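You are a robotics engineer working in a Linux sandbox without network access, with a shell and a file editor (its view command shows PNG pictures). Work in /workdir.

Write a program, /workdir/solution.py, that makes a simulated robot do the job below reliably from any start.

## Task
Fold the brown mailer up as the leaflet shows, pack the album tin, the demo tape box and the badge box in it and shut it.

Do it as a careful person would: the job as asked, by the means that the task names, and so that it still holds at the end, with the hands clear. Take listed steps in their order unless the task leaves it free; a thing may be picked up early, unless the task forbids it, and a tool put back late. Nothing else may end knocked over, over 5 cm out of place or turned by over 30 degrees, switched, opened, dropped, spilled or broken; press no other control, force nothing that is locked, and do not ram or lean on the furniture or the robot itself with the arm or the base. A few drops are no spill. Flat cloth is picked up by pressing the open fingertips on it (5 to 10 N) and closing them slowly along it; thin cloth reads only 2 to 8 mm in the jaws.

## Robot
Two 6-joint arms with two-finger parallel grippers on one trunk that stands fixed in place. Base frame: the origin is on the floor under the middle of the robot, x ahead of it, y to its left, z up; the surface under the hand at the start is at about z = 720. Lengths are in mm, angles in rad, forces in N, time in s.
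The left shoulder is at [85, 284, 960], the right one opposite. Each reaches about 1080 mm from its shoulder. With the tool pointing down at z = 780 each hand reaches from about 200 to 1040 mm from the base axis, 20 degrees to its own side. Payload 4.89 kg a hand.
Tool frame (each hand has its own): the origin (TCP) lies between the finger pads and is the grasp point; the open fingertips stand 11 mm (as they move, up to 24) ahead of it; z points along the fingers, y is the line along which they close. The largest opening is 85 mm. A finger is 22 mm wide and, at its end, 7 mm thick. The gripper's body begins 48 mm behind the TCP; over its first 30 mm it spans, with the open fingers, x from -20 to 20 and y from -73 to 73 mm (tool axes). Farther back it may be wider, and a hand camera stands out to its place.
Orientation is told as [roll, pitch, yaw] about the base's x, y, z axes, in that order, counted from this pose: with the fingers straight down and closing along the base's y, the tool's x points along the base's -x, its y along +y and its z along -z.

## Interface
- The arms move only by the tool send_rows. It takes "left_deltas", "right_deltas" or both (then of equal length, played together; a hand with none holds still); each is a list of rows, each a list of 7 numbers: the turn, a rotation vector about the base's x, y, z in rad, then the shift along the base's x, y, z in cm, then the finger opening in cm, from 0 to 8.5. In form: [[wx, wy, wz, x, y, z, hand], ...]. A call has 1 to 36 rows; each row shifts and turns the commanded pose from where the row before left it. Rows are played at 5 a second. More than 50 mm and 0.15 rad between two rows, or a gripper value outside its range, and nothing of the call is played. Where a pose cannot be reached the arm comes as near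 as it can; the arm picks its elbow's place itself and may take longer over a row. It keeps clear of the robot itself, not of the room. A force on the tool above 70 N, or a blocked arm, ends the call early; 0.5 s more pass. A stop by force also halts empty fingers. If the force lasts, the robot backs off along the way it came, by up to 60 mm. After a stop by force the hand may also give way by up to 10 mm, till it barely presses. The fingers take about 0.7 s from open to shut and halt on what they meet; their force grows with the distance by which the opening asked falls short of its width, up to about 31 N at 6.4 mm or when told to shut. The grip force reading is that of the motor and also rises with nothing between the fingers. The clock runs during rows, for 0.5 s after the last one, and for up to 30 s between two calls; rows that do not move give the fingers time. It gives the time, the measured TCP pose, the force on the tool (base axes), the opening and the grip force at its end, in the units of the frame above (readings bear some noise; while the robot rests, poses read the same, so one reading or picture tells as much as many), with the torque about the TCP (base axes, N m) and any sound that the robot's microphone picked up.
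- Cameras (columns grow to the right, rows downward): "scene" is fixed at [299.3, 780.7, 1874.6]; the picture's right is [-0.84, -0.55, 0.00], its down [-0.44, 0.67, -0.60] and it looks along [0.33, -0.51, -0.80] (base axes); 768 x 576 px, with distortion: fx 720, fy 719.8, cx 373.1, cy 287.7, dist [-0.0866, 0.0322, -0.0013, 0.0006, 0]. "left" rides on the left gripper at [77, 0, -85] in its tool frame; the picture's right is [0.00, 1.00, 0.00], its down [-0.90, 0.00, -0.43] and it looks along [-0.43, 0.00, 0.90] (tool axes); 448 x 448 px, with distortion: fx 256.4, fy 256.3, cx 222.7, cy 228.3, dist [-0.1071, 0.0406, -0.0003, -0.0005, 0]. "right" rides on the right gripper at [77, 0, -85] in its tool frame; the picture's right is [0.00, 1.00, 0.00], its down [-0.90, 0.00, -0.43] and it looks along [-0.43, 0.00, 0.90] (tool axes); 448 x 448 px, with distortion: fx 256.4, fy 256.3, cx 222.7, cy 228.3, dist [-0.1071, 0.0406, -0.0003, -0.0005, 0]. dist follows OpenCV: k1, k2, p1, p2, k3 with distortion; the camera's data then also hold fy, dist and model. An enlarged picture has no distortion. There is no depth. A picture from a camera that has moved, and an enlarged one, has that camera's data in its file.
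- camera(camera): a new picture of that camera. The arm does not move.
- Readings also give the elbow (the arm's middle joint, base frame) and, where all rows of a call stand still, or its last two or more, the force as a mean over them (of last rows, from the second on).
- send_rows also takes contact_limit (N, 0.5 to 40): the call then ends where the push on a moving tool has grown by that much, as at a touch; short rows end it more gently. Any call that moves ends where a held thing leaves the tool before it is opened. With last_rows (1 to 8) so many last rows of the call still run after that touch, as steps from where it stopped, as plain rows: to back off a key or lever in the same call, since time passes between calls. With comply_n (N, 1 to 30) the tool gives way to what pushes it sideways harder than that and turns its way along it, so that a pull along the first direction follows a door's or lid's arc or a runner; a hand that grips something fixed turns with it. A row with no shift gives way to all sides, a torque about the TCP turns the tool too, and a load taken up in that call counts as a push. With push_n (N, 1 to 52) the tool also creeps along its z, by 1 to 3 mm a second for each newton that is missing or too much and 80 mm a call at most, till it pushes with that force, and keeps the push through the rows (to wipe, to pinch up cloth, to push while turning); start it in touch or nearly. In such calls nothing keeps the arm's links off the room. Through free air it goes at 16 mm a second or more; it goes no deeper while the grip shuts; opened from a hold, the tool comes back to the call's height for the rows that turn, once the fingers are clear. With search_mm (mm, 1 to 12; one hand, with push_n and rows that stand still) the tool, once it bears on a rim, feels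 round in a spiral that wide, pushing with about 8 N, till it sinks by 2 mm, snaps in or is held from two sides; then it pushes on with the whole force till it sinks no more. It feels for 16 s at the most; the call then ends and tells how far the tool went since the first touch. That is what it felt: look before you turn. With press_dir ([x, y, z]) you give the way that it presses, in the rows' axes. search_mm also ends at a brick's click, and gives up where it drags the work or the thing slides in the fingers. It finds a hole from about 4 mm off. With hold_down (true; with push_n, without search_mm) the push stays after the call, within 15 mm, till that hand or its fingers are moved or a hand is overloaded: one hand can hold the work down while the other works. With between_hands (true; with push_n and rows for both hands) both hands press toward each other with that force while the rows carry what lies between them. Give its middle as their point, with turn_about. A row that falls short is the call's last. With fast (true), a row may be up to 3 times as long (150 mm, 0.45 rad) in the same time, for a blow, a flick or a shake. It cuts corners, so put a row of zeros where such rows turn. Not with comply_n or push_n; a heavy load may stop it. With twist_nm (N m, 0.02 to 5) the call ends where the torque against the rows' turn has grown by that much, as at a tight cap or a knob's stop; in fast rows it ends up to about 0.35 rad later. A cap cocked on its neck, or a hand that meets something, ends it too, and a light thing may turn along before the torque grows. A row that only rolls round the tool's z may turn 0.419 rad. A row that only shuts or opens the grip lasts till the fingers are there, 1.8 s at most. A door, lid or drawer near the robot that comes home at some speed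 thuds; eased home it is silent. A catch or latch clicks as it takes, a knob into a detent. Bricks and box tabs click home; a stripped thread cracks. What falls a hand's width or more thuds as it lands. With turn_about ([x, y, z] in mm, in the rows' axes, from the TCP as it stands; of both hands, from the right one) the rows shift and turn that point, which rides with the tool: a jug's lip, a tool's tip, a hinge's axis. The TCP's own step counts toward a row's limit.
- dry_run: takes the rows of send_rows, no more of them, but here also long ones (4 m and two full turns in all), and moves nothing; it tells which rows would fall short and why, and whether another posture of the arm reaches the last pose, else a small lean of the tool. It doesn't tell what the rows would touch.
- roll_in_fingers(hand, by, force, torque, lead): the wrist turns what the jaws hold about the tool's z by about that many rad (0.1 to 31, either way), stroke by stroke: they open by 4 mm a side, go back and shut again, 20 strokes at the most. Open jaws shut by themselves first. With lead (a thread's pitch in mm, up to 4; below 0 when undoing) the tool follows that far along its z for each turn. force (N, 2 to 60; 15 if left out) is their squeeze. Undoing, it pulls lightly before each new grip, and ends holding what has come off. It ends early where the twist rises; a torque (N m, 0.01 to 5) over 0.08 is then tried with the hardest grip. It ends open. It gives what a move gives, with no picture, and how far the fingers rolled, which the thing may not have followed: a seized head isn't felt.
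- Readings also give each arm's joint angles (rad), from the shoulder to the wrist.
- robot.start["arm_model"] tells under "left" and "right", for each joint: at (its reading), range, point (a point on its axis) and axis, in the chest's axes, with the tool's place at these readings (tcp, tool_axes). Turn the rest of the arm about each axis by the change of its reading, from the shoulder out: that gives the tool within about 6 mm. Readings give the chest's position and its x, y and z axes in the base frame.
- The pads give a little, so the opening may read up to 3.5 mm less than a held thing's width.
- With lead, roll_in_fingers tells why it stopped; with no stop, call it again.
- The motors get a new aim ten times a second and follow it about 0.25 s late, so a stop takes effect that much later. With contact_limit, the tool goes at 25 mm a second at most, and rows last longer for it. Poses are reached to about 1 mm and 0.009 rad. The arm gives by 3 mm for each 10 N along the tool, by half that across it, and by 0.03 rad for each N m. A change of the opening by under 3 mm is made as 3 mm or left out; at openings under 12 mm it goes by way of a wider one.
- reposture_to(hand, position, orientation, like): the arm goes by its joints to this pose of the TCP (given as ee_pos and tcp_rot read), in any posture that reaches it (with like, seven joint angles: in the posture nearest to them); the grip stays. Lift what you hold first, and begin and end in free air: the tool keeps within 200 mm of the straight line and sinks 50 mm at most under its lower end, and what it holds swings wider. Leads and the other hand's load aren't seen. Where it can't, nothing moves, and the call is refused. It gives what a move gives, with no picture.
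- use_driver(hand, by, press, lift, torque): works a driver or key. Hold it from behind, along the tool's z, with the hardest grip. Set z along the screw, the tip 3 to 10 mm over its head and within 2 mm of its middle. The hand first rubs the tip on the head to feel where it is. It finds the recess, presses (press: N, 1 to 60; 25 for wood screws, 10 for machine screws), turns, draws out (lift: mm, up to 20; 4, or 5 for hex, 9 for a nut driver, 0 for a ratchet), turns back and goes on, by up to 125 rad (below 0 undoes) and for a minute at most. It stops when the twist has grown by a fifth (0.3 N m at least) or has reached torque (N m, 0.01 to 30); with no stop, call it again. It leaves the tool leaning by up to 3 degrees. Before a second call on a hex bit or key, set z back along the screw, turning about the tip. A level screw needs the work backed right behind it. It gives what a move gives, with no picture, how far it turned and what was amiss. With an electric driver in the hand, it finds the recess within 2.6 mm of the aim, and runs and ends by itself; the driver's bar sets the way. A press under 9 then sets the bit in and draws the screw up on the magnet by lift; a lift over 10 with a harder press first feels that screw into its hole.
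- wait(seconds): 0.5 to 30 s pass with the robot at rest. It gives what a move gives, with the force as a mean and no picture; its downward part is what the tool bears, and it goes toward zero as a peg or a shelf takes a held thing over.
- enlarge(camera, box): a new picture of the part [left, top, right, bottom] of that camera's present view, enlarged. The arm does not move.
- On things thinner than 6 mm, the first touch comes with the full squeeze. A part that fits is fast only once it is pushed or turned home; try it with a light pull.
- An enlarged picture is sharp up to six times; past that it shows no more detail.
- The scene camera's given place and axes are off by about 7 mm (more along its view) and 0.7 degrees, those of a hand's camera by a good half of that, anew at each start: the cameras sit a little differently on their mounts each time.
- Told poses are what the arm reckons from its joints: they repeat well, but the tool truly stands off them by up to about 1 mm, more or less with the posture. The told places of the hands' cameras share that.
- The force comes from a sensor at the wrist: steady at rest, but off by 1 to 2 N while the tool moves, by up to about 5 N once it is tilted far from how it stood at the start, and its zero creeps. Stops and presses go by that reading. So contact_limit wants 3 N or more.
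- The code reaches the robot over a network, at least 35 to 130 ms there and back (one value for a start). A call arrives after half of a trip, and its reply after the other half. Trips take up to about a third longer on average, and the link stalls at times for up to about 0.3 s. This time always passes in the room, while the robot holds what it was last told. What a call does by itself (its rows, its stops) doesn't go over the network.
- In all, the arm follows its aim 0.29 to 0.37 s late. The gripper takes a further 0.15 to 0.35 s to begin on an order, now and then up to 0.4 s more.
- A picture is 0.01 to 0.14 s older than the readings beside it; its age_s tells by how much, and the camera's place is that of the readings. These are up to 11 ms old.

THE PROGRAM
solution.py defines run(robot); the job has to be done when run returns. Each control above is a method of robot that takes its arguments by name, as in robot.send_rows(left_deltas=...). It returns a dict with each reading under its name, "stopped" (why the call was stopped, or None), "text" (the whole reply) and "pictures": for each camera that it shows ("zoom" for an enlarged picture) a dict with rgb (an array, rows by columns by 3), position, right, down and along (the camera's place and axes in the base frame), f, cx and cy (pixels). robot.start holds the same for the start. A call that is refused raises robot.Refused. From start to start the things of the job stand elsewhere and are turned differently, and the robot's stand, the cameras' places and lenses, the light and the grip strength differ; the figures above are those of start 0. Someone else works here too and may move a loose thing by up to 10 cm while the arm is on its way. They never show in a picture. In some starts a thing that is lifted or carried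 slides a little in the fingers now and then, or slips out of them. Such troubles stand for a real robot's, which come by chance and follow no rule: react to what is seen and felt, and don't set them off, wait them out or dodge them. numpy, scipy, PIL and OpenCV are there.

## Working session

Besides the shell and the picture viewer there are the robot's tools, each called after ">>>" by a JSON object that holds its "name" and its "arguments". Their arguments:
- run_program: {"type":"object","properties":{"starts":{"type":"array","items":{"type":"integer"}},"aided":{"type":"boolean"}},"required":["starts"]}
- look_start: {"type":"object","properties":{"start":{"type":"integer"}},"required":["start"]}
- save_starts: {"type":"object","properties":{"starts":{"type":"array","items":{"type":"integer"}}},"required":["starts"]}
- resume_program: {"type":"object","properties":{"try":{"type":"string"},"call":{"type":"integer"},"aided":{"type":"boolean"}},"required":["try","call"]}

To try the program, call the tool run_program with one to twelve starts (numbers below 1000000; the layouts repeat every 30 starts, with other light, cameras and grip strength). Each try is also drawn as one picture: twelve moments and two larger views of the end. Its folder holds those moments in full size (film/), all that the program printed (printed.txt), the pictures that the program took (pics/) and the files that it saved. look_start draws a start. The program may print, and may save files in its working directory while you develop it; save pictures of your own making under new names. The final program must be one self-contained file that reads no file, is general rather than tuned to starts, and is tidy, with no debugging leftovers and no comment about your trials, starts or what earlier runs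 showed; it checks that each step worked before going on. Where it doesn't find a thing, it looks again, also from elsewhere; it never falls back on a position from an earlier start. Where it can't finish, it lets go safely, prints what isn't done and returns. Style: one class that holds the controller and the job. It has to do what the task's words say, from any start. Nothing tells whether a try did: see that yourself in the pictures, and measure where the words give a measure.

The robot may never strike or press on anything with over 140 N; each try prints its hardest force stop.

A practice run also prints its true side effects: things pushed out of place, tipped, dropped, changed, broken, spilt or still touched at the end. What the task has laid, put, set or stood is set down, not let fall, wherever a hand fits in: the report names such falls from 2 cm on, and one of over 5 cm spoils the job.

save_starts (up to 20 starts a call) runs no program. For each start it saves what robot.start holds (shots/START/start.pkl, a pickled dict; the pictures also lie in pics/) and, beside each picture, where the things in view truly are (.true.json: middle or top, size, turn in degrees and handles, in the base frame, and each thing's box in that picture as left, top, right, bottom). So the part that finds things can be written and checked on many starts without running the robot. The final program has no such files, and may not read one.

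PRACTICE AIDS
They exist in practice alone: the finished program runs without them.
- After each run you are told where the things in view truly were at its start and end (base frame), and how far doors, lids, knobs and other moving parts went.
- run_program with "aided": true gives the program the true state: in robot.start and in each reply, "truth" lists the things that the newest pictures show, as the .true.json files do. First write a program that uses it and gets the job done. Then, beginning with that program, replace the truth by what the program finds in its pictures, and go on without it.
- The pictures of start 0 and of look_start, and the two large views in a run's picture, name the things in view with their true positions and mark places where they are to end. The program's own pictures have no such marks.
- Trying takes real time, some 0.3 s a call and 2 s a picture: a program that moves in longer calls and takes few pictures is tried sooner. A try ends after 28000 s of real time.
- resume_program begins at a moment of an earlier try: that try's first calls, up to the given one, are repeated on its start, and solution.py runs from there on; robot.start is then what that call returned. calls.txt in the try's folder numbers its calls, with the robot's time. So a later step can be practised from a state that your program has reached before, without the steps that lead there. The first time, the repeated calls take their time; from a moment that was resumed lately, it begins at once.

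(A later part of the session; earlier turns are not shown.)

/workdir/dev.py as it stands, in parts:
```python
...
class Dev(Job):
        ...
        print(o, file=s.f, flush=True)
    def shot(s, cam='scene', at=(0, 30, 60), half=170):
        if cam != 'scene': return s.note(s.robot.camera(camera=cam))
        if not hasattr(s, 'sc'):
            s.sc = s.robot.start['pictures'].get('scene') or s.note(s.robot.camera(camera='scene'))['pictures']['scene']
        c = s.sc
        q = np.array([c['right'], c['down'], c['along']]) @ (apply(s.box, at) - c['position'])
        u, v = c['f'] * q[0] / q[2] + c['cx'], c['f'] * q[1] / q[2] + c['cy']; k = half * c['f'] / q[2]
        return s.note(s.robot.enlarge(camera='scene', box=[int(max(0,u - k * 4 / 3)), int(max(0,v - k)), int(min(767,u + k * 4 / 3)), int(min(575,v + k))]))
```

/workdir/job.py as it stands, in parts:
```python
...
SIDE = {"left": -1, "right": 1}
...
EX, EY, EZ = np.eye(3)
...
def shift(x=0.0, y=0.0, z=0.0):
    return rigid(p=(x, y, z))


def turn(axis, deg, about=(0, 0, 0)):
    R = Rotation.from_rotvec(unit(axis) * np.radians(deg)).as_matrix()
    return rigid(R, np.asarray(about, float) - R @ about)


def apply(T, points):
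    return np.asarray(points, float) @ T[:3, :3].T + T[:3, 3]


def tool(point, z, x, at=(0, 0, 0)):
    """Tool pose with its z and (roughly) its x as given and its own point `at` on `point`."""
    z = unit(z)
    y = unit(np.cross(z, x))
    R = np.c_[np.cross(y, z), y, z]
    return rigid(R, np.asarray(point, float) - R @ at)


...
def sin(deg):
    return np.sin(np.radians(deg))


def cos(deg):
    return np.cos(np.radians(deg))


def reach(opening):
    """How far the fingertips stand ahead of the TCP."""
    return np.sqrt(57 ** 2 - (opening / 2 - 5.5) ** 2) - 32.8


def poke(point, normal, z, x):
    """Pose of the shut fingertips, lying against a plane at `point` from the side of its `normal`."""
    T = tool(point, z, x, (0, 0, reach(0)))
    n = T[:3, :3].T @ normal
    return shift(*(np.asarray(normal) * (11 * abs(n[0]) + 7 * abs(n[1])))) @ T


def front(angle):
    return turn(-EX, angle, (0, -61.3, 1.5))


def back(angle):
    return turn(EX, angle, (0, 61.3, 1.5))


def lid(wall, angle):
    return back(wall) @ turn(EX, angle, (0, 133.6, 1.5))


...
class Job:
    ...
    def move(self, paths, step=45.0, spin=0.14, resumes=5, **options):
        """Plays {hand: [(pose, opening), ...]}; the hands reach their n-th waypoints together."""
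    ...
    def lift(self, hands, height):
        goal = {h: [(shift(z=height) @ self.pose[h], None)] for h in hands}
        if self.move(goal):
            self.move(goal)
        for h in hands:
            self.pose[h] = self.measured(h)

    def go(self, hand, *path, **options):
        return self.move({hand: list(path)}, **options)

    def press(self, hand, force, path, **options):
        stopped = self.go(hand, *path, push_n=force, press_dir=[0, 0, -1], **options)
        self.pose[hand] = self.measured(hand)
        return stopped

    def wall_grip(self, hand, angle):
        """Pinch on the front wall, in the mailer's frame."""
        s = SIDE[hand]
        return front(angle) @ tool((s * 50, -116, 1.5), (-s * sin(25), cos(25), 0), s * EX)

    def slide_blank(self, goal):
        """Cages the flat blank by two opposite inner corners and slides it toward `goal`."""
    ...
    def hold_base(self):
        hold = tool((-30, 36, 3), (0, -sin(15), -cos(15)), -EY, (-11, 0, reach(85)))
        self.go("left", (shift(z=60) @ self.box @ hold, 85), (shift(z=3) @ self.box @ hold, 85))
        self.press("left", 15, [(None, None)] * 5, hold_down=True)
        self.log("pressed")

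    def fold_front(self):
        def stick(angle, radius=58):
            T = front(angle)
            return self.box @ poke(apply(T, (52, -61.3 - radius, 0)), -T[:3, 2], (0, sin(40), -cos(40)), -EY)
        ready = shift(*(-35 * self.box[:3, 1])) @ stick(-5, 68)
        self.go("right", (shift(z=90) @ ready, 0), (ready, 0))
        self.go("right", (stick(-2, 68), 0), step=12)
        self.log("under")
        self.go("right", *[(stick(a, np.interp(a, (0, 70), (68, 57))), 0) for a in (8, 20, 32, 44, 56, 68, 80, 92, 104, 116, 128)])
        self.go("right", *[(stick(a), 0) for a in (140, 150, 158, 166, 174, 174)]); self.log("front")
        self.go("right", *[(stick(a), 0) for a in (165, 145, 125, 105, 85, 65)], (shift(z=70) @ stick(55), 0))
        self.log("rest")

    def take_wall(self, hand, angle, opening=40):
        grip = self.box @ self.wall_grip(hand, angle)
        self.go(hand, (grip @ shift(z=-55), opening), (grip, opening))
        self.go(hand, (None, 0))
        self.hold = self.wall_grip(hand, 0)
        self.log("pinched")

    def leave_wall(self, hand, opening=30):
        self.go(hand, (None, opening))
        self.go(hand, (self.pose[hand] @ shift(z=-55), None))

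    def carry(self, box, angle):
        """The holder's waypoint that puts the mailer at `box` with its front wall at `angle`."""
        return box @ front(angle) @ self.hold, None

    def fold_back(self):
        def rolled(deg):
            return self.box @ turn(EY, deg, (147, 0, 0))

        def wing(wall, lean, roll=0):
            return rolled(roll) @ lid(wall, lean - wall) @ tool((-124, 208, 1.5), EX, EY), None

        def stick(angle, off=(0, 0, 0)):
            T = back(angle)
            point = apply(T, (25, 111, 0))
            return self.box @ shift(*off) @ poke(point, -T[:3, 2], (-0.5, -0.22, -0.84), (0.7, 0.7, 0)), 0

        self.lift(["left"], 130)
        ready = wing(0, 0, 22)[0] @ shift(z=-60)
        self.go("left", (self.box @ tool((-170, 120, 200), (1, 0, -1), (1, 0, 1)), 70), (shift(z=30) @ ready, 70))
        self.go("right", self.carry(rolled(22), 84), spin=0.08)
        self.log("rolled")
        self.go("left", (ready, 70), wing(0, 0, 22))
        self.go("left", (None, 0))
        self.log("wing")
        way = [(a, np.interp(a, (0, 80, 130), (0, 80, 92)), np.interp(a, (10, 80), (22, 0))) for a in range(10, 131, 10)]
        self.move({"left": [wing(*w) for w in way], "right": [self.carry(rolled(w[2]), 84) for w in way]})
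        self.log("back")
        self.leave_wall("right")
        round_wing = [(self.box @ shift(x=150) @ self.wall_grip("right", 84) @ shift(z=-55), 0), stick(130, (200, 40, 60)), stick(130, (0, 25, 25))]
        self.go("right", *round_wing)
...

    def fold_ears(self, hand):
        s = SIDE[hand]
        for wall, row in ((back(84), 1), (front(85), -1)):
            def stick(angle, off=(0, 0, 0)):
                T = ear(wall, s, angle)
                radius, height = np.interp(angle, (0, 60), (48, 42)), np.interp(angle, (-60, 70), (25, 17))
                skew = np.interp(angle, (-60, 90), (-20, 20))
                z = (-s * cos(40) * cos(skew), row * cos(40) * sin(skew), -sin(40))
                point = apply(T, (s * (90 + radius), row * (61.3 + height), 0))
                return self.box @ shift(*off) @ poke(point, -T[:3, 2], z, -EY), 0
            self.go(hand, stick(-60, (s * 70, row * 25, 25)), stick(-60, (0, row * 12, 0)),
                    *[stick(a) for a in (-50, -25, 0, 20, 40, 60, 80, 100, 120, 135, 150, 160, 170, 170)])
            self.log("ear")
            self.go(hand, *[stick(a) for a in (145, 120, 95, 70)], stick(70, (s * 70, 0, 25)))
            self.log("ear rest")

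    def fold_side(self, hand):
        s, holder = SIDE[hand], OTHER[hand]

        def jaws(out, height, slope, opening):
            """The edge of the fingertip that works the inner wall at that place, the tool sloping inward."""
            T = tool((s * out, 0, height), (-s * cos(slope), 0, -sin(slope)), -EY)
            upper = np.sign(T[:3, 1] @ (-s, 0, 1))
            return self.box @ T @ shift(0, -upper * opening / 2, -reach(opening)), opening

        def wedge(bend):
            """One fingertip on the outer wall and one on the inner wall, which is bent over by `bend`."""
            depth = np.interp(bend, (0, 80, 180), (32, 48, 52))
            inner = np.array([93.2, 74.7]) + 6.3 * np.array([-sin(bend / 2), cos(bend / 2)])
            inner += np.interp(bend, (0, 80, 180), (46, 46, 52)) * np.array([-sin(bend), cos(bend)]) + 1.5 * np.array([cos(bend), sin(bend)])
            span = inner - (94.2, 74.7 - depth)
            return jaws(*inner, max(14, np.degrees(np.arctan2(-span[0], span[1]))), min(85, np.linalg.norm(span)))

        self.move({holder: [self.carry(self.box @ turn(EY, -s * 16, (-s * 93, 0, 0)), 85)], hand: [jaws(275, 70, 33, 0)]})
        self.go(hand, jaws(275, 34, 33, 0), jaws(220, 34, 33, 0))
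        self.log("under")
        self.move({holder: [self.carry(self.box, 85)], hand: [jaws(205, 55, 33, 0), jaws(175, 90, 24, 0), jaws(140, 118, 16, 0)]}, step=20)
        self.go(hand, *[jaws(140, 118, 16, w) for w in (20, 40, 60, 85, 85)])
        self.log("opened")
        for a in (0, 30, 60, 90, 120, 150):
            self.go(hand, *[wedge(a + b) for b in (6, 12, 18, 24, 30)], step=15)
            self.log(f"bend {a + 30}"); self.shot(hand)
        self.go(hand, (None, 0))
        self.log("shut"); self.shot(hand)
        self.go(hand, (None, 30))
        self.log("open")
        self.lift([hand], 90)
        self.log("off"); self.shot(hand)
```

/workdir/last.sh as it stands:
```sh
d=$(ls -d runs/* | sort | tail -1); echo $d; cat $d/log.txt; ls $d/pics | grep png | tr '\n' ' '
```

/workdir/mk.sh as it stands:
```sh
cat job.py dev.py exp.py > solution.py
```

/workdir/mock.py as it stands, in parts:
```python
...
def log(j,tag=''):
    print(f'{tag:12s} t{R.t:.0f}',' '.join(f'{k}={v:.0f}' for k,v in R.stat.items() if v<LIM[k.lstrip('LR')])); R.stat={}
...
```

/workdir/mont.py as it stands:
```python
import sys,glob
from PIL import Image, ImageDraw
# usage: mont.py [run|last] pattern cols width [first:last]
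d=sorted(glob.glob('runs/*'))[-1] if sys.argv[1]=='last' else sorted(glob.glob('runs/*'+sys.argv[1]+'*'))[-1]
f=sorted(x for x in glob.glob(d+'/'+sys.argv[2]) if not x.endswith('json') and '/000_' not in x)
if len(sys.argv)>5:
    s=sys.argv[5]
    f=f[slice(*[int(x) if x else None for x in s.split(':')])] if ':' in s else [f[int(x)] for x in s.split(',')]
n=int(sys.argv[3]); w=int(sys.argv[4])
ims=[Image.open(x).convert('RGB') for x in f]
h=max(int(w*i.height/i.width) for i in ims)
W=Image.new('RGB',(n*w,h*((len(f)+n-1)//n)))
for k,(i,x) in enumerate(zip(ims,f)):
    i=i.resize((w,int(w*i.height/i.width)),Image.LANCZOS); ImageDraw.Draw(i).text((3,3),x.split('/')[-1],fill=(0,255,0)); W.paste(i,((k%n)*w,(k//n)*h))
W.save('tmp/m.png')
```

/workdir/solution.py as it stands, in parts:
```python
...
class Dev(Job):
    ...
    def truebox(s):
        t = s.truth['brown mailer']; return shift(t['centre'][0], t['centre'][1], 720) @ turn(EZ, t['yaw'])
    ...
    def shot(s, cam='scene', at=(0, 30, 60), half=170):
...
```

View /workdir/tmp/m.png

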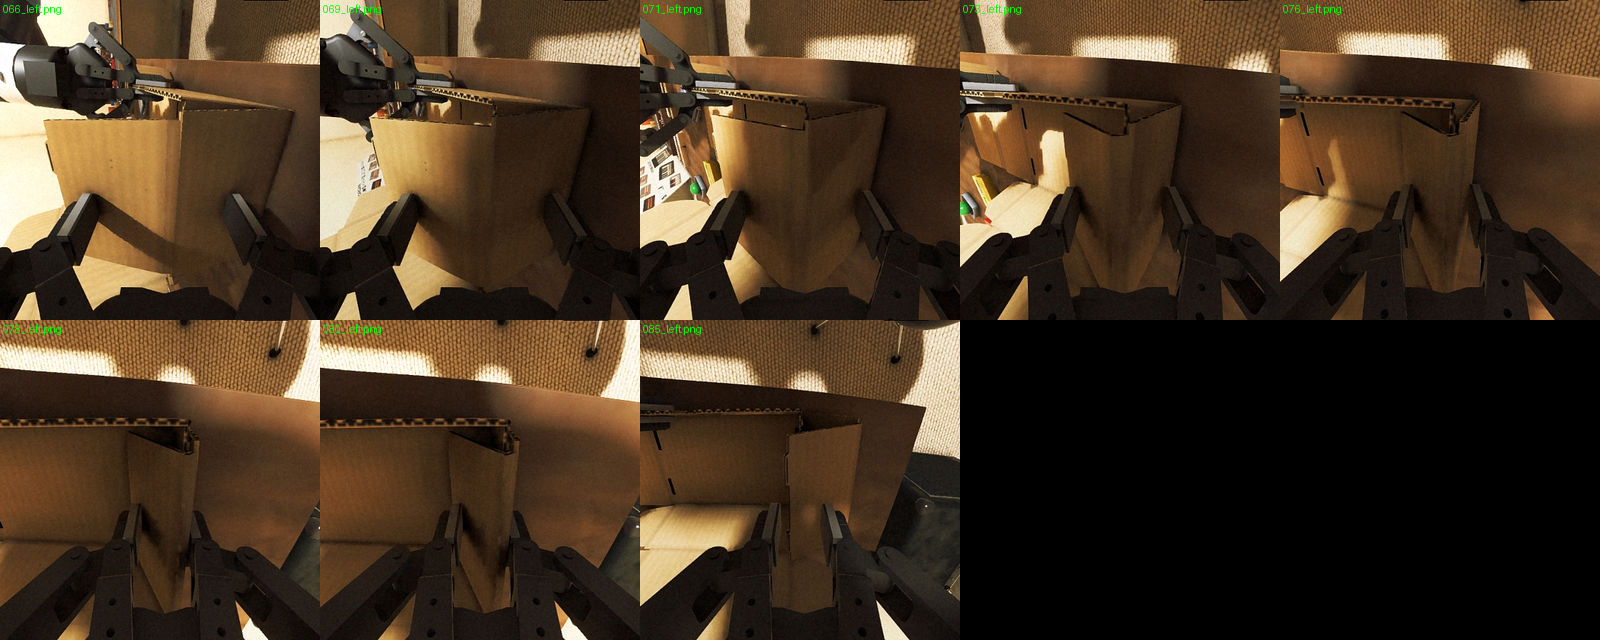

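```bash
cd /workdir
grep -n "front\|rest" runs/018_start0/log.txt | head -5; grep -n "front\|rest" runs/017_start0/log.txt | head -5
python3 - <<'E'
s=open('/workdir/job.py').read()
old=s[s.index("    def take_wall(self"):s.index("    def fold_ears(self")]
new='''    def take_wall(self, hand, angle, opening=40):
        grip = self.box @ self.wall_grip(hand, angle)
        self.go(hand, (grip @ shift(z=-55), opening), (grip, opening))
        self.go(hand, (None, 0))
        self.hold = self.wall_grip(hand, angle)
        self.log("pinched")

    def let_go(self, hand, opening=30):
        self.go(hand, (None, opening))
        self.go(hand, (self.pose[hand] @ shift(z=-60), None))

    def carry(self, box):
        """The holder's waypoint that puts the mailer at `box`."""
        return box @ self.hold, None

    def fold_back(self):
        def rolled(deg):
            return self.box @ turn(EY, deg, (147, 0, 0))

        def corner(wall, lean, roll=0):
            return rolled(roll) @ lid(wall, lean - wall) @ tool((-80, 249, 1.5), (cos(12), -sin(12), 0), EY), None

        self.lift(["left"], 130)
        ready = corner(0, 0, 22)[0] @ shift(z=-95)
        self.go("left", (self.box @ tool((-170, 120, 200), (1, 0, -1), (1, 0, 1)), 70), (shift(z=30) @ ready, 70))
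        self.go("right", self.carry(rolled(22)), spin=0.08)
        self.log("rolled")
        self.go("left", (ready, 70), corner(0, 0, 22))
        self.go("left", (None, 0))
        self.log("corner")
        way = [(a, np.interp(a, (0, 80, 140), (0, 80, 98)), np.interp(a, (10, 80), (22, 0))) for a in range(10, 141, 10)]
        self.move({"left": [corner(*w) for w in way], "right": [self.carry(rolled(w[2])) for w in way]})
        self.log("back")
        self.go("left", *[corner(a, b) for a, b in ((125, 92), (110, 86), (92, 82))])
        self.hold = np.linalg.inv(self.box) @ self.pose["left"]
        self.log("back rest")
        self.let_go("right")
        self.log("level"); self.shot()

'''
s=s.replace(old,new)
s=s.replace("self.carry(self.box @ turn(EY, -s * 16, (-s * 93, 0, 0)), 85)","self.carry(self.box @ turn(EY, -s * 16, (-s * 93, 0, 0)))").replace("self.carry(self.box, 85)","self.carry(self.box)")
s=s.replace("span = inner - (94.2, 74.7 - depth)","span = inner - (94.7, 74.7 - depth)\n            inner[0] -= np.interp(bend, (50, 90), (-1, 1.5))")
s=s.replace('''        self.go(hand, (None, 30))
        self.log("open")
        self.lift([hand], 90)
        self.log("off"); self.shot(hand)
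''','''        self.go(hand, (None, 30))
        self.log("open"); self.shot(hand)
''')
s=s.replace("for wall, row in ((back(84), 1), (front(85), -1)):","for wall, row in ((back(90), 1), (front(83), -1)):")
open('/workdir/job.py','w').write(s)
E
cat > exp.py <<'E'


def run(robot):
    j = Dev(robot)
    j.slide_blank(shift(630, 260, 720) @ turn(EZ, -90))
    if 'truth' in j.last: j.box = j.truebox()
    j.hold_base()
    j.fold_front()
    if 'truth' in j.last: j.box = j.truebox()
    j.take_wall('right', 84)
    j.fold_back()
    j.go('right', (j.box @ tool((200, -20, 130), (-cos(40), 0, -sin(40)), -EY), 0))
    j.log('ready')
    j.fold_ears('right')
    j.fold_side('right')
E
sh mk.sh; python3 mock.py 0 2>&1 | grep =; sed 's/shift(630, 260/shift(670, 260/' -i solution.py;  python3 mock.py 0 2>&1 | grep =
```

```text
6:#9 front t21 LF[1,1,14] Lerr2 RF[0,-3,-1] M[1,3,1],-86,0 F=125
7:#10 front t22 LF[0,-0,16] Lerr2 RF[-1,-5,0] Rerr2 M[1,3,1],-86,0 F=136 rfe=-2 lfe=-2
8:#11 front t23 LF[1,1,15] Lerr2 RF[1,-9,5] Rerr5 M[1,3,1],-86,0 F=141 rfe=-11 lfe=-11
9:#12 front t24 LF[1,1,14] Lerr2 RF[1,-9,11] Rerr8 M[1,4,1],-86,0 F=145 rfe=-20 lfe=-20
10:#13 front t24 LF[1,1,14] Lerr2 RF[3,-11,17] Rerr11 M[1,4,1],-86,0 F=149 rfe=-32 lfe=-32
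caged        t4 Lz=0 Rz=0
slid         t9 Lz=0 Rz=0
off          t10 Lz=0 Rz=0
pressed      t13 Lz=6
front        t21 grip=17 Rz=8
rest         t23 grip=17
rolled       t36 Lerr=-319 Lelb=2 Larmz=-85
corner       t38 Lerr=-283 Lelb=2 Larmz=-80
back         t43 Lelb=23
opened       t68 Rarmz=6
bend 30      t71 Rarmz=-20
bend 60      t72 Rarmz=13
caged        t4 Lz=0 Rz=0
slid         t7 Lz=0 Rz=0
off          t8 Lz=0 Rz=0
pressed      t11 Lz=6
under        t15 Rz=-17
front        t19 Rz=-6 grip=17
rest         t21 grip=17
rolled       t34 Lerr=-704 Ldq=-140 Lelb=2 Larmz=-150
corner       t36 Lerr=-703 Lelb=2 Larmz=-147
back         t41 Lerr=-723 Ldq=-210 Lelb=2 Larmz=-145
ear          t52 Rdq=-32
opened       t66 Rarmz=9
bend 30      t69 Rarmz=-17
bend 60      t70 Rarmz=16
```

```bash
cd /workdir && python3 - <<'E'
s=open('/workdir/job.py').read()
old=s[s.index("        def corner(wall, lean"):s.index("        self.hold = np.linalg.inv(self.box) @ self.pose[\"left\"]")]
new='''        def wing(wall, lean, roll=0, at=(-124, 208), skew=0):
            return rolled(roll) @ lid(wall, lean - wall) @ tool((*at, 1.5), (cos(skew), -sin(skew), 0), EY), None

        self.lift(["left"], 130)
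        ready = wing(0, 0, 22)[0] @ shift(z=-60)
        self.go("left", (self.box @ tool((-170, 120, 200), (1, 0, -1), (1, 0, 1)), 70), (shift(z=30) @ ready, 70))
        self.go("right", self.carry(rolled(22)), spin=0.08)
        self.log("rolled")
        self.go("left", (ready, 70), wing(0, 0, 22))
        self.go("left", (None, 0))
        self.log("wing")
        way = [(a, np.interp(a, (0, 80, 140), (0, 80, 98)), np.interp(a, (10, 80), (22, 0))) for a in range(10, 141, 10)]
        self.move({"left": [wing(*w) for w in way], "right": [self.carry(rolled(w[2])) for w in way]})
        self.log("back")
        self.go("left", wing(125, 92), wing(110, 86), wing(92, 82))
        self.go("left", (None, 18))
        self.go("left", wing(92, 82, 0, (-112, 240), 8), wing(92, 82, 0, (-80, 250), 12))
        self.go("left", (None, 0))
'''
s=s.replace(old,new)
s=s.replace("max(14, np.degrees","max(22, np.degrees").replace("jaws(175, 90, 24, 0), jaws(140, 118, 16, 0)","jaws(175, 90, 26, 0), jaws(145, 116, 22, 0)").replace("jaws(140, 118, 16, w)","jaws(145, 116, 22, w)")
s=s.replace("(140, 150, 158, 166, 174, 174)]); self.log(\"front\")","(140, 150, 158, 166, 174, 174)]); self.log(\"front\")\n        for a in (180, 186): self.go(\"right\", (stick(a), 0)); self.log(\"front\")")
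open('/workdir/job.py','w').write(s)
E
sed -n 10,16p runs/018_start0/log.txt; sh mk.sh; python3 mock.py 0 2>&1 | grep =; sed 's/shift(630, 260/shift(670, 260/' -i solution.py;  python3 mock.py 0 2>&1 | grep =; sh mk.sh
```

```text
caged        t4 Lz=0 Rz=0
slid         t9 Lz=0 Rz=0
off          t10 Lz=0 Rz=0
pressed      t13 Lz=6
front        t21 grip=17 Rz=8
front        t22 Rz=3
front        t23 Rz=-2
rest         t25 grip=17
caged        t4 Lz=0 Rz=0
slid         t7 Lz=0 Rz=0
off          t8 Lz=0 Rz=0
pressed      t11 Lz=6
under        t15 Rz=-17
front        t19 Rz=-6 grip=17
front        t20 Rz=3
front        t21 Rz=-2
rest         t23 grip=17
ear          t56 Rdq=-32
```

>>> {"name": "run_program", "arguments": {"starts": [0], "aided": true}}

```text
start 0: the program ran to its end; ended at 95 s after 53 calls; force stops 1, the hardest at 70 N; side effects: band box lid is still touched; band box flap is still touched; band box left dust is still touched; picture: runs/021_start0/film.png
truly, at the start (base frame, mm): brown mailer middle [718.0, 236.0, 721.0], turned -103.0 degrees; album tin middle [639.0, -85.0, 728.0], turned 43.0 degrees; brown mailer inside top [721.0, 235.0, 723.0], turned -103.0 degrees; demo tape box middle [808.0, -11.0, 728.0], turned -162.0 degrees; badge box middle [939.0, -36.0, 728.0], turned -79.0 degrees; brown mailer left front ear middle [651.0, 373.0, 721.0], turned to -0.0 degrees (shut 90.0, open 0.0); red-dot key middle [678.0, -305.0, 730.0], turned -87.0 degrees; brown mailer front wall middle [623.0, 259.0, 721.0], turned to 0.0 degrees (shut 90.0, open 0.0); brown mailer right inner wall middle [669.0, 33.0, 721.0], turned to 0.0 degrees (shut 90.0, open 0.0); black-dot key middle [673.0, -370.0, 730.0],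 turned -92.0 degrees; brown mailer right wall top middle [678.0, 71.0, 721.0], turned to 0.0 degrees (shut 90.0, open 0.0); brown mailer left outer wall middle [748.0, 362.0, 721.0], turned to 0.0 degrees (shut 90.0, open 0.0); purple-dot key middle [848.0, -305.0, 730.0], turned -88.0 degrees; brown mailer right front ear middle [596.0, 144.0, 721.0], turned to -0.0 degrees (shut 90.0, open 0.0); brown mailer left wall top middle [757.0, 401.0, 721.0], turned to 0.0 degrees (shut 90.0, open 0.0); brown mailer left inner wall middle [766.0, 439.0, 721.0], turned to 0.0 degrees (shut 90.0, open 0.0)
truly, at the end (base frame, mm): brown mailer middle [646.0, 262.0, 723.0], turned -85.0 degrees; brown mailer inside top [650.0, 263.0, 724.0], turned -85.0 degrees; demo tape box middle [808.0, -11.0, 728.0], turned -162.0 degrees; badge box middle [939.0, -36.0, 728.0], turned -79.0 degrees; brown mailer right back ear middle [690.0, 175.0, 758.0], turned to 88.2 degrees (shut 90.0, open 0.0); brown mailer right front ear middle [613.0, 164.0, 762.0], turned to 80.8 degrees (shut 90.0, open 0.0); brown mailer right outer wall middle [659.0, 133.0, 722.0], turned to 0.8 degrees (shut 90.0, open 0.0); brown mailer left lid wing middle [710.0, 377.0, 857.0], turned to 0.3 degrees (shut 90.0, open 0.0); brown mailer right wall top middle [663.0, 93.0, 722.0], turned to 1.0 degrees (shut 90.0, open 0.0); brown mailer tuck flap middle [734.0, 268.0, 947.0], turned to 0.2 degrees (shut 90.0, open 0.0); brown mailer lid middle [720.0, 268.0, 855.0], turned to -5.5 degrees (shut 90.0, open 0.0); brown mailer back wall middle [709.0, 268.0, 759.0], turned to 87.1 degrees (shut 90.0, open 0.0); brown mailer right lid wing middle [730.0, 159.0, 854.0], turned to 1.1 degrees (shut 90.0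, open 0.0); brown mailer front wall middle [577.0, 255.0, 758.0], turned to 77.1 degrees (shut 90.0, open 0.0); brown mailer right inner wall middle [666.0, 54.0, 723.0], turned to 1.0 degrees (shut 90.0, open 0.0); brown mailer left back ear middle [699.0, 385.0, 760.0], turned to -0.9 degrees (shut 90.0, open 0.0)
truly, parts that move: brown mailer left front ear turns from 90 (shut) to 0 (open) degrees: -0 at the start, -57 to -0 on the way, -29.2 at the end; brown mailer front wall turns from 90 (shut) to 0 (open) degrees: 0 at the start, -0.1 to 155.7 on the way, 77.1 at the end; brown mailer right inner wall turns from 90 (shut) to 0 (open) degrees: 0 at the start, -0.2 to 4.4 on the way, 1 at the end; brown mailer right wall top turns from 90 (shut) to 0 (open) degrees: 0 at the start, -0.2 to 4.9 on the way, 1 at the end; brown mailer left outer wall turns from 90 (shut) to 0 (open) degrees: 0 at the start, 0 to 2.4 on the way, 2.4 at the end; brown mailer right front ear turns from 90 (shut) to 0 (open) degrees: -0 at the start, -57 to 157.7 on the way, 80.8 at the end; brown mailer left wall top turns from 90 (shut) to 0 (open) degrees: 0 at the start, 0 to 3.7 on the way, 3.7 at the end; brown mailer left inner wall turns from 90 (shut) to 0 (open) degrees: 0 at the start, 0 to 0 on the way, -0 at the end
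```

```bash
cd /workdir && grep -h "F=15[0-9]" runs/01[5-8]*/log.txt | cut -c1-120; sh last.sh; python3 mont.py last 'pics/0[1-9]*.png' 5 320
```

```text
#13 front t25 LF[0,2,14] Lerr2 RF[2,-12,16] Rerr10 M[1,2,1],-86,0 F=150 rfe=-35 lfe=-35
#14 front t25 LF[2,1,16] Lerr2 RF[2,-9,18] Rerr10 M[1,4,1],-86,0 rfe=-69 F=159 lfe=-69
runs/021_start0
#2 caged t5 M[-0,0,1],-103,0
#3 slid t9 RF[1,2,3] Rerr2 M[1,10,2],-87,0
#4 off t11 M[2,8,2],-87,0
#6 pressed t14 LF[0,-6,15] M[-0,0,1],-87,0
#8 under t18 LF[1,-1,13] Lerr2 RF[1,-4,-1] M[1,3,2],-86,0 F=7
   STOP stopped in row 4 (left hand): the force on the tool passed its limit at 70 N (the readings are from after the stop); the commanded pose is now the mea
#10 front t22 LF[1,-3,4] Lerr2 RF[-1,-2,2] M[0,7,1],-85,0 F=138 rfe=-8 lfe=-8
#11 front t23 Lerr2 RF[3,-10,33] Rerr18 M[-0,17,1],-84,0 F=147 rfe=-24 lfe=-24
#12 front t24 Lerr2 RF[2,-4,32] Rerr18 M[-0,17,1],-84,0 F=156 rfe=-57 lfe=-57
#13 rest t26 Lerr3 Rerr2 M[-0,17,1],-84,0 F=81 lfe=-29 rfe=-29
#15 pinched t32 Lerr3 Rerr3 M[-0,-1,2],-84,0 F=84
#18 rolled t40 Rerr2 M[12,-1,56],-84,22 Ro=10 Rt=5 Ri=4 rbe=1
#20 wing t43 Rerr2 M[12,-1,57],-84,22
#21 back t49 LF[-3,-1,12] Lerr3 RF[3,-3,-2] Rerr3 M[-0,-2,2],-84,0 lid=-38 rw=1 lbe=-2 Ro=-1 B=137 rbe=-2
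#25 back rest t54 Rerr3 M[-1,-1,2],-84,1 lid=-10 B=91 Rt=1
#27 level t56 Rerr3 M[-1,-2,2],-84,1 F=81
#29 ready t60 Rerr3 M[-1,-2,2],-84,1 Ri=1
#30 ear t65 RF[1,-2,-2] Rerr3 M[-1,-4,2],-84,1 rbe=171 B=89 Ro=0 lid=-7
#31 ear rest t67 Rerr3 M[-1,-4,2],-84,1 rbe=88
#32 ear t72 Rerr3 M[-3,-7,2],-84,0 rfe=158 F=77
#33 ear rest t74 Rerr3 M[-2,-6,2],-84,0 rfe=81
#35 under t76 LF[3,-1,10] Lerr3 RF[0,-2,-1] Rerr3 M[-35,-8,16],-85,6 B=88
#37 opened t80 LF[-3,-1,4] Rerr3 M[-7,-9,4],-85,1 Ro=1 lid=-6
#38 bend 30 t83 LF[-2,-1,3] RF[1,-2,-1] Rerr3 M[-7,-9,4],-85,1
#40 bend 60 t85 LF[-2,-1,3] Rerr3 M[-7,-9,3],-85,1 B=87
#42 bend 90 t86 LF[-2,-1,3] Rerr3 M[-6,-9,3],-85,1
#44 bend 120 t88 LF[-2,-1,3] Rerr3 M[-6,-9,3],-85,1
#46 bend 150 t90 LF[-2,-1,3] Rerr3 M[-6,-9,3],-85,1
#48 bend 180 t92 LF[-2,-1,3] Rerr3 M[-6,-9,3],-85,1
#50 shut t93 RF[-2,1,0] Rerr3 M[-3,-10,3],-85,1
#52 open t95 Rerr3 M[-4,-9,3],-85,1
000_left.png 000_right.png 000_scene.png 035_zoom.png 050_right.png 053_right.png 055_right.png 057_right.png 060_right.png 062_right.png 064_right.png 066_right.png 
```

View /workdir/tmp/m.png

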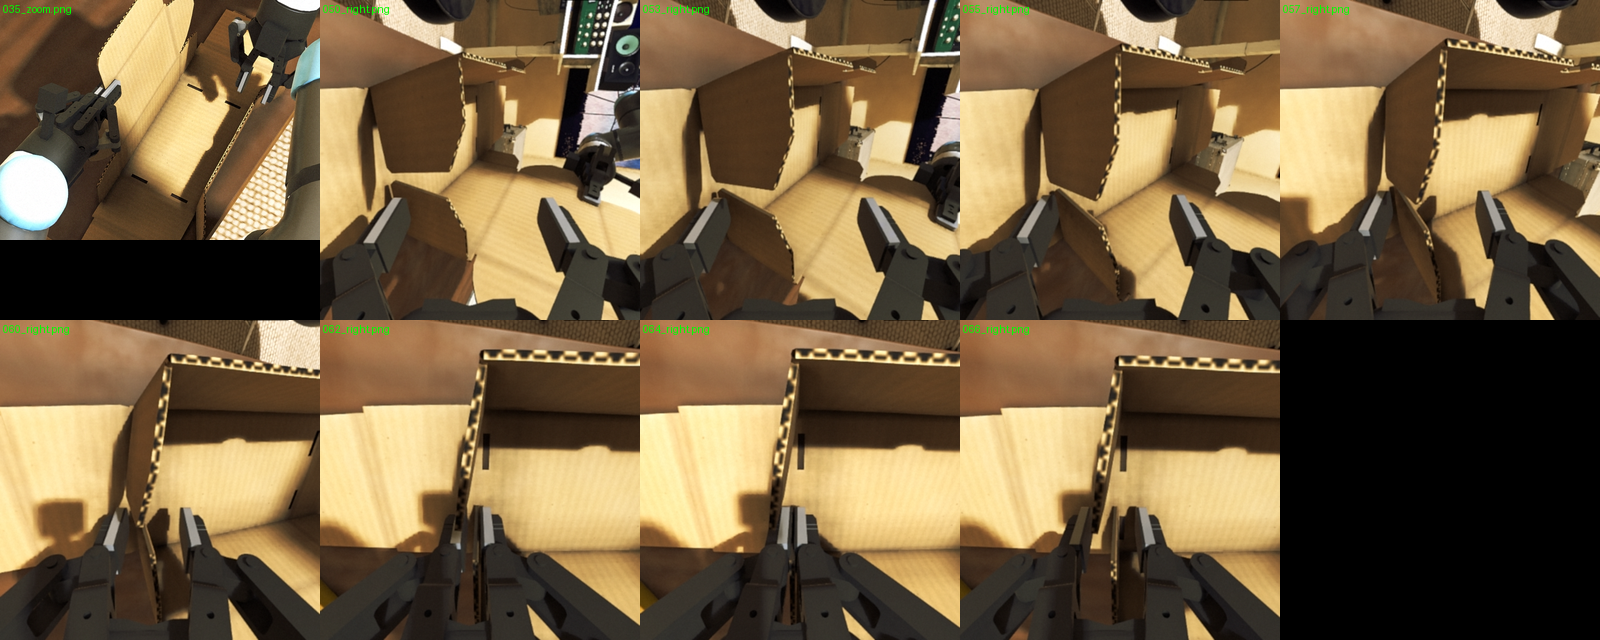

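```bash
cd /workdir
python3 - <<'E'
s=open('/workdir/job.py').read()
s=s.replace('''        hold = tool((-30, 36, 3), (0, -sin(15), -cos(15)), -EY, (-11, 0, reach(85)))
        self.go("left", (shift(z=60) @ self.box @ hold, 85), (shift(z=3) @ self.box @ hold, 85))''','''        hold = poke((20, 46, 3), EZ, (0, -sin(28), -cos(28)), -EY)
        self.go("left", (shift(z=60) @ self.box @ hold, 0), (shift(z=3) @ self.box @ hold, 0))''')
s=s.replace("apply(T, (52, -61.3 - radius, 0))","apply(T, (32, -61.3 - radius, 0))")
s=s.replace('''        self.hold = np.linalg.inv(self.box) @ self.pose["left"]
        self.log("back rest")
        self.let_go("right")
''','''        self.log("back rest")
        self.go("left", (shift(z=-8) @ self.pose["left"], None), step=2, contact_limit=4)
        self.hold = np.linalg.inv(self.box) @ self.pose["left"]
        self.log("down")
        self.let_go("right")
''')
s=s.replace("def fold_side(self, hand):","def push_front(self, hand):\n        def stick(angle, off=(0, 0, 0)):\n            T = front(angle)\n            return self.box @ shift(*off) @ poke(apply(T, (SIDE[hand] * 60, -120, 0)), -T[:3, 2], (-0.5 * SIDE[hand], 0.5, -0.7), -EY), 0\n        self.go(hand, stick(60, (SIDE[hand] * 70, 0, 30)), stick(60), stick(80), stick(94), stick(94))\n        self.log(\"pushed\")\n        self.go(hand, stick(60), stick(60, (SIDE[hand] * 70, 0, 30)))\n        self.log(\"front rest\")\n\n    def fold_side(self, hand, pivot):")
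s=s.replace("turn(EY, -s * 16, (-s * 93, 0, 0))","turn(EY, -s * np.degrees(95 / (250 + pivot)), (-s * pivot, 0, 0))")
open('/workdir/job.py','w').write(s)
s=open('/workdir/exp.py').read()
s=s.replace("j.fold_side('right')","j.push_front('right')\n    j.fold_side('right', 147)")
open('/workdir/exp.py','w').write(s)
E
sh mk.sh; python3 mock.py 0 2>&1 | grep =
```

```text
caged        t4 Lz=0 Rz=0
slid         t9 Lz=0 Rz=0
off          t10 Lz=0 Rz=0
pressed      t14 Lz=6
front        t21 Rz=8
front        t22 Rz=3
front        t23 Rz=-2
under        t74 Rdq=-31
```

>>> {"name": "run_program", "arguments": {"starts": [0], "aided": true}}

```text
start 0: the program ran to its end; ended at 102 s after 56 calls; force stops 0; side effects: none; picture: runs/022_start0/film.png
truly, at the start (base frame, mm): brown mailer middle [718.0, 236.0, 721.0], turned -103.0 degrees; album tin middle [639.0, -85.0, 728.0], turned 43.0 degrees; brown mailer inside top [721.0, 235.0, 723.0], turned -103.0 degrees; demo tape box middle [808.0, -11.0, 728.0], turned -162.0 degrees; badge box middle [939.0, -36.0, 728.0], turned -79.0 degrees; brown mailer left front ear middle [651.0, 373.0, 721.0], turned to -0.0 degrees (shut 90.0, open 0.0); red-dot key middle [678.0, -305.0, 730.0], turned -87.0 degrees; brown mailer front wall middle [623.0, 259.0, 721.0], turned to 0.0 degrees (shut 90.0, open 0.0); brown mailer right inner wall middle [669.0, 33.0, 721.0], turned to 0.0 degrees (shut 90.0, open 0.0); black-dot key middle [673.0, -370.0, 730.0], turned -92.0 degrees; brown mailer right wall top middle [678.0, 71.0, 721.0], turned to 0.0 degrees (shut 90.0, open 0.0); brown mailer left outer wall middle [748.0, 362.0, 721.0], turned to 0.0 degrees (shut 90.0, open 0.0); purple-dot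 key middle [848.0, -305.0, 730.0], turned -88.0 degrees; brown mailer right front ear middle [596.0, 144.0, 721.0], turned to -0.0 degrees (shut 90.0, open 0.0); brown mailer left wall top middle [757.0, 401.0, 721.0], turned to 0.0 degrees (shut 90.0, open 0.0); brown mailer left inner wall middle [766.0, 439.0, 721.0], turned to 0.0 degrees (shut 90.0, open 0.0)
truly, at the end (base frame, mm): brown mailer middle [729.0, 333.0, 722.0], turned -80.0 degrees; brown mailer inside top [733.0, 334.0, 724.0], turned -80.0 degrees; demo tape box middle [808.0, -11.0, 728.0], turned -162.0 degrees; badge box middle [939.0, -36.0, 728.0], turned -79.0 degrees; brown mailer right front ear middle [654.0, 201.0, 730.0], turned to 0.8 degrees (shut 90.0, open 0.0); brown mailer right outer wall middle [751.0, 205.0, 722.0], turned to 0.0 degrees (shut 90.0, open 0.0); brown mailer right wall top middle [758.0, 165.0, 722.0], turned to 0.0 degrees (shut 90.0, open 0.0); brown mailer right inner wall middle [764.0, 127.0, 722.0], turned to 0.0 degrees (shut 90.0, open 0.0); brown mailer front wall middle [633.0, 316.0, 729.0], turned to 10.1 degrees (shut 90.0, open 0.0); brown mailer back wall middle [825.0, 349.0, 727.0], turned to 9.7 degrees (shut 90.0, open 0.0); brown mailer right back ear middle [844.0, 233.0, 727.0], turned to 0.1 degrees (shut 90.0, open 0.0); brown mailer left outer wall middle [707.0, 461.0, 722.0], turned to 0.1 degrees (shut 90.0, open 0.0); brown mailer left front ear middle [615.0, 433.0, 729.0], turned to -0.2 degrees (shut 90.0, open 0.0); brown mailer left back ear middle [804.0, 465.0, 727.0], turned to 0.1 degrees (shut 90.0, open 0.0); brown mailer left wall top middle [700.0, 500.0, 722.0], turned to -0.1 degrees (shut 90.0, open 0.0); brown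 mailer lid middle [919.0, 365.0, 742.0], turned to -0.6 degrees (shut 90.0, open 0.0)
truly, parts that move: brown mailer left front ear turns from 90 (shut) to 0 (open) degrees: -0 at the start, -0.2 to -0 on the way, -0.2 at the end; brown mailer front wall turns from 90 (shut) to 0 (open) degrees: 0 at the start, -0.1 to 26.1 on the way, 10.1 at the end; brown mailer right inner wall turns from 90 (shut) to 0 (open) degrees: 0 at the start, 0 to 0 on the way, 0 at the end; brown mailer right wall top turns from 90 (shut) to 0 (open) degrees: 0 at the start, 0 to 0 on the way, 0 at the end; brown mailer left outer wall turns from 90 (shut) to 0 (open) degrees: 0 at the start, 0 to 3.8 on the way, 0.1 at the end; brown mailer right front ear turns from 90 (shut) to 0 (open) degrees: -0 at the start, -0 to 2.1 on the way, 0.8 at the end; brown mailer left wall top turns from 90 (shut) to 0 (open) degrees: 0 at the start, -0.1 to 0 on the way, -0.1 at the end; brown mailer left inner wall turns from 90 (shut) to 0 (open) degrees: 0 at the start, -0.2 to 0 on the way, -0.2 at the end
```

```bash
cd /workdir && sh last.sh; python3 mont.py last 'pics/0[1-9]*.png' 5 320
```

```text
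runs/022_start0
#2 caged t5 M[-0,0,1],-103,0
#3 slid t9 RF[1,2,3] Rerr2 M[1,10,2],-87,0
#4 off t11 M[3,8,2],-87,0
#6 pressed t14 LF[0,-5,16] M[-0,0,2],-87,0
#8 under t18 LF[1,-5,16] RF[0,-3,-0] M[-0,0,4],-87,2 B=2 F=4
#10 front t23 LF[2,17,14] Lerr10 RF[1,-18,4] Rerr7 M[-1,19,35],-87,34 B=34 F=23 Ro=4 Lo=4
#11 front t24 LF[1,18,15] Lerr10 RF[5,-26,8] Rerr10 M[-1,18,34],-87,32 B=32
#12 front t25 LF[-0,20,13] Lerr10 RF[4,-30,9] Rerr12 M[-2,19,32],-87,30 B=30 F=26
#13 rest t27 LF[1,1,9] M[-1,3,1],-86,0 B=11 Ro=0 F=11 Lo=1
#15 pinched t32 LF[1,-1,15] M[0,0,1],-86,0
#18 rolled t41 M[0,1,13],-86,10
#20 wing t44 M[0,1,13],-86,10
#21 back t49 M[0,1,13],-86,10
#25 back rest t54 M[0,1,13],-86,10
#26 down t56 M[0,1,13],-86,10
#28 level t58 M[0,1,13],-86,10
#30 ready t62 M[0,1,13],-86,10
#31 ear t67 M[0,1,13],-86,10
#32 ear rest t69 M[0,1,13],-86,10
#33 ear t74 M[-61,93,14],-79,11 rfe=1
#34 ear rest t76 M[-61,93,14],-79,11
#35 pushed t79 M[-61,93,14],-79,11
#36 front rest t80 Rerr2 M[-61,93,14],-79,11
#38 under t84 M[-61,93,14],-79,11
#40 opened t88 RF[1,-3,-1] M[-61,93,14],-79,11
#41 bend 30 t90 RF[0,-3,-1] M[-61,93,14],-79,11
#43 bend 60 t92 M[-61,93,14],-79,11
#45 bend 90 t94 M[-61,93,14],-79,11
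#47 bend 120 t95 M[-61,93,14],-79,11
#49 bend 150 t97 M[-64,93,8],-79,6 rfe=2
#51 bend 180 t99 M[-69,93,3],-80,1 rfe=1 F=10 B=10
#53 shut t100 M[-69,93,2],-80,0
#55 open t102 M[-69,93,2],-80,1
000_left.png 000_right.png 000_scene.png 037_zoom.png 055_right.png 057_right.png 060_right.png 062_right.png 064_right.png 067_right.png 069_right.png 071_right.png 
```

View /workdir/tmp/m.png

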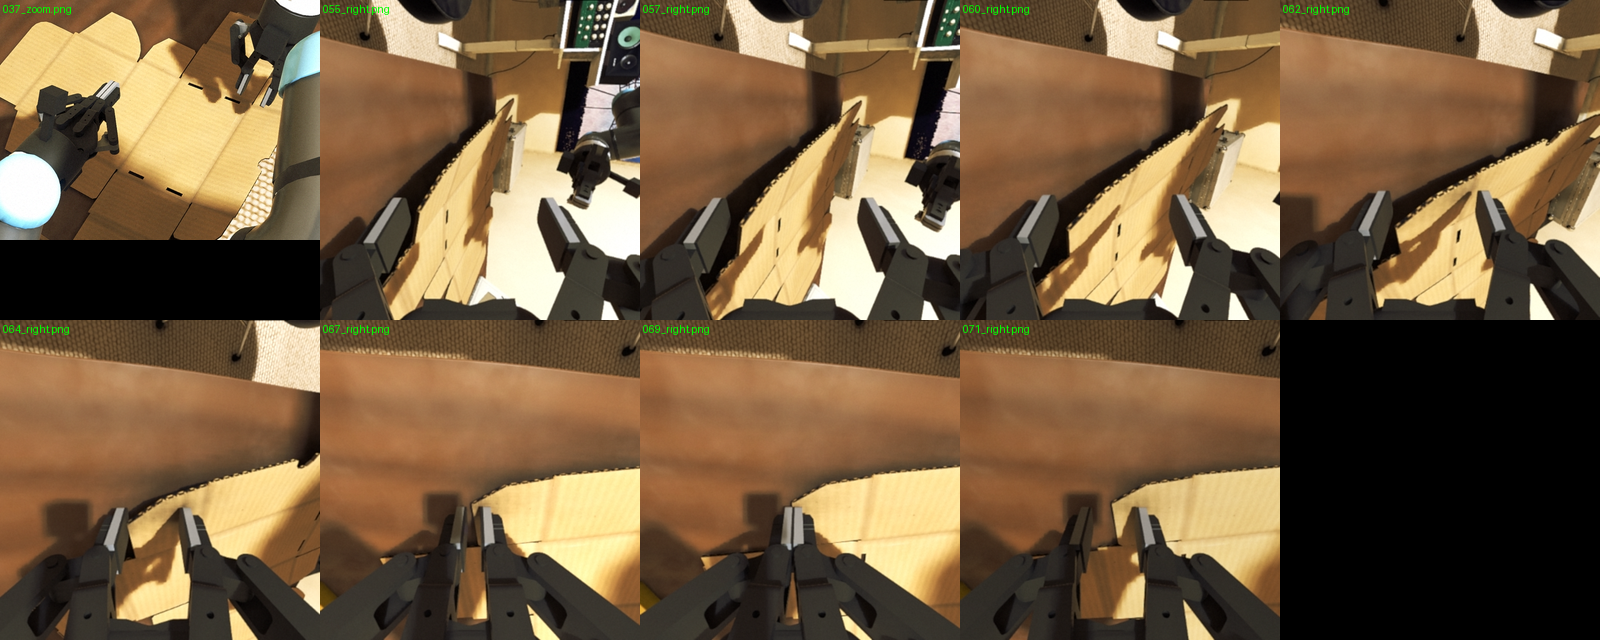

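```bash
cd /workdir && python3 - <<'E'
s=open('/workdir/job.py').read()
s=s.replace("poke((20, 46, 3), EZ","poke((20, 30, 3), EZ").replace('self.press("left", 15,','self.press("left", 20,')
open('/workdir/job.py','w').write(s)
s=open('/workdir/dev.py').read()
s=s.replace("    def shot(s,","    def bad(s, **k):\n        return any(not lo <= s.seen.get(n, 0) <= hi for n, (lo, hi) in k.items())\n    def shot(s,")
open('/workdir/dev.py','w').write(s)
s=open('/workdir/exp.py').read()
s=s.replace("    j.fold_front()\n","    j.fold_front()\n    if 'truth' in j.last and j.bad(F=(70, 95)): return\n")
open('/workdir/exp.py','w').write(s)
E
sh mk.sh; python3 mock.py 0 2>&1 | grep =
```

```text
caged        t4 Lz=0 Rz=0
slid         t9 Lz=0 Rz=0
off          t10 Lz=0 Rz=0
pressed      t14 Lz=6
front        t21 grip=17 Rz=8
front        t22 Rz=3 grip=15
front        t23 Rz=-2 grip=15
under        t74 Rdq=-31
```

>>> {"name": "run_program", "arguments": {"starts": [0], "aided": true}}

```text
start 0: the program ran to its end; ended at 104 s after 57 calls; force stops 0; side effects: band box lid is still touched; band box flap is still touched; band box left dust is still touched; band box right inner is still touched; picture: runs/023_start0/film.png
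truly, at the start (base frame, mm): brown mailer middle [718.0, 236.0, 721.0], turned -103.0 degrees; album tin middle [639.0, -85.0, 728.0], turned 43.0 degrees; brown mailer inside top [721.0, 235.0, 723.0], turned -103.0 degrees; demo tape box middle [808.0, -11.0, 728.0], turned -162.0 degrees; badge box middle [939.0, -36.0, 728.0], turned -79.0 degrees; brown mailer left front ear middle [651.0, 373.0, 721.0], turned to -0.0 degrees (shut 90.0, open 0.0); red-dot key middle [678.0, -305.0, 730.0], turned -87.0 degrees; brown mailer front wall middle [623.0, 259.0, 721.0], turned to 0.0 degrees (shut 90.0, open 0.0); brown mailer right inner wall middle [669.0, 33.0, 721.0], turned to 0.0 degrees (shut 90.0, open 0.0); black-dot key middle [673.0, -370.0, 730.0], turned -92.0 degrees; brown mailer right wall top middle [678.0, 71.0, 721.0], turned to 0.0 degrees (shut 90.0, open 0.0); brown mailer left outer wall middle [748.0, 362.0, 721.0], turned to 0.0 degrees (shut 90.0, open 0.0); purple-dot key middle [848.0, -305.0, 730.0], turned -88.0 degrees; brown mailer right front ear middle [596.0, 144.0, 721.0], turned to -0.0 degrees (shut 90.0, open 0.0); brown mailer left wall top middle [757.0, 401.0, 721.0], turned to 0.0 degrees (shut 90.0, open 0.0); brown mailer left inner wall middle [766.0, 439.0, 721.0], turned to 0.0 degrees (shut 90.0, open 0.0)
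truly, at the end (base frame, mm): brown mailer middle [638.0, 257.0, 722.0], turned -87.0 degrees; brown mailer inside top [642.0, 257.0, 723.0], turned -87.0 degrees; demo tape box middle [808.0, -11.0, 728.0], turned -162.0 degrees; badge box middle [939.0, -36.0, 728.0], turned -79.0 degrees; brown mailer right inner wall middle [641.0, 183.0, 761.0], turned to 68.6 degrees (shut 90.0, open 0.0); brown mailer right outer wall middle [642.0, 163.0, 758.0], turned to 89.0 degrees (shut 90.0, open 0.0); brown mailer right wall top middle [642.0, 166.0, 795.0], turned to 90.5 degrees (shut 90.0, open 0.0); brown mailer right back ear middle [675.0, 168.0, 756.0], turned to 89.5 degrees (shut 90.0, open 0.0); brown mailer right front ear middle [605.0, 165.0, 759.0], turned to 89.4 degrees (shut 90.0, open 0.0); brown mailer left lid wing middle [702.0, 370.0, 854.0], turned to -0.1 degrees (shut 90.0, open 0.0); brown mailer tuck flap middle [721.0, 261.0, 945.0], turned to 0.0 degrees (shut 90.0, open 0.0); brown mailer lid middle [707.0, 260.0, 854.0], turned to -8.9 degrees (shut 90.0, open 0.0); brown mailer back wall middle [699.0, 260.0, 758.0], turned to 90.5 degrees (shut 90.0, open 0.0); brown mailer right lid wing middle [712.0, 151.0, 854.0], turned to -0.2 degrees (shut 90.0, open 0.0); brown mailer front wall middle [573.0, 254.0, 758.0], turned to 85.6 degrees (shut 90.0, open 0.0); brown mailer left back ear middle [694.0, 377.0, 757.0], turned to -1.3 degrees (shut 90.0, open 0.0)
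truly, parts that move: brown mailer left front ear turns from 90 (shut) to 0 (open) degrees: -0 at the start, -78.8 to -0 on the way, -39.3 at the end; brown mailer front wall turns from 90 (shut) to 0 (open) degrees: 0 at the start, -0.1 to 162 on the way, 85.6 at the end; brown mailer right inner wall turns from 90 (shut) to 0 (open) degrees: 0 at the start, -0.1 to 68.6 on the way, 68.6 at the end; brown mailer right wall top turns from 90 (shut) to 0 (open) degrees: 0 at the start, -0.3 to 95.8 on the way, 90.5 at the end; brown mailer left outer wall turns from 90 (shut) to 0 (open) degrees: 0 at the start, 0 to 2.4 on the way, 2.4 at the end; brown mailer right front ear turns from 90 (shut) to 0 (open) degrees: -0 at the start, -78.8 to 158.8 on the way, 89.4 at the end; brown mailer left wall top turns from 90 (shut) to 0 (open) degrees: 0 at the start, 0 to 7.7 on the way, 7.7 at the end; brown mailer left inner wall turns from 90 (shut) to 0 (open) degrees: 0 at the start, 0 to 0 on the way, 0 at the end
```

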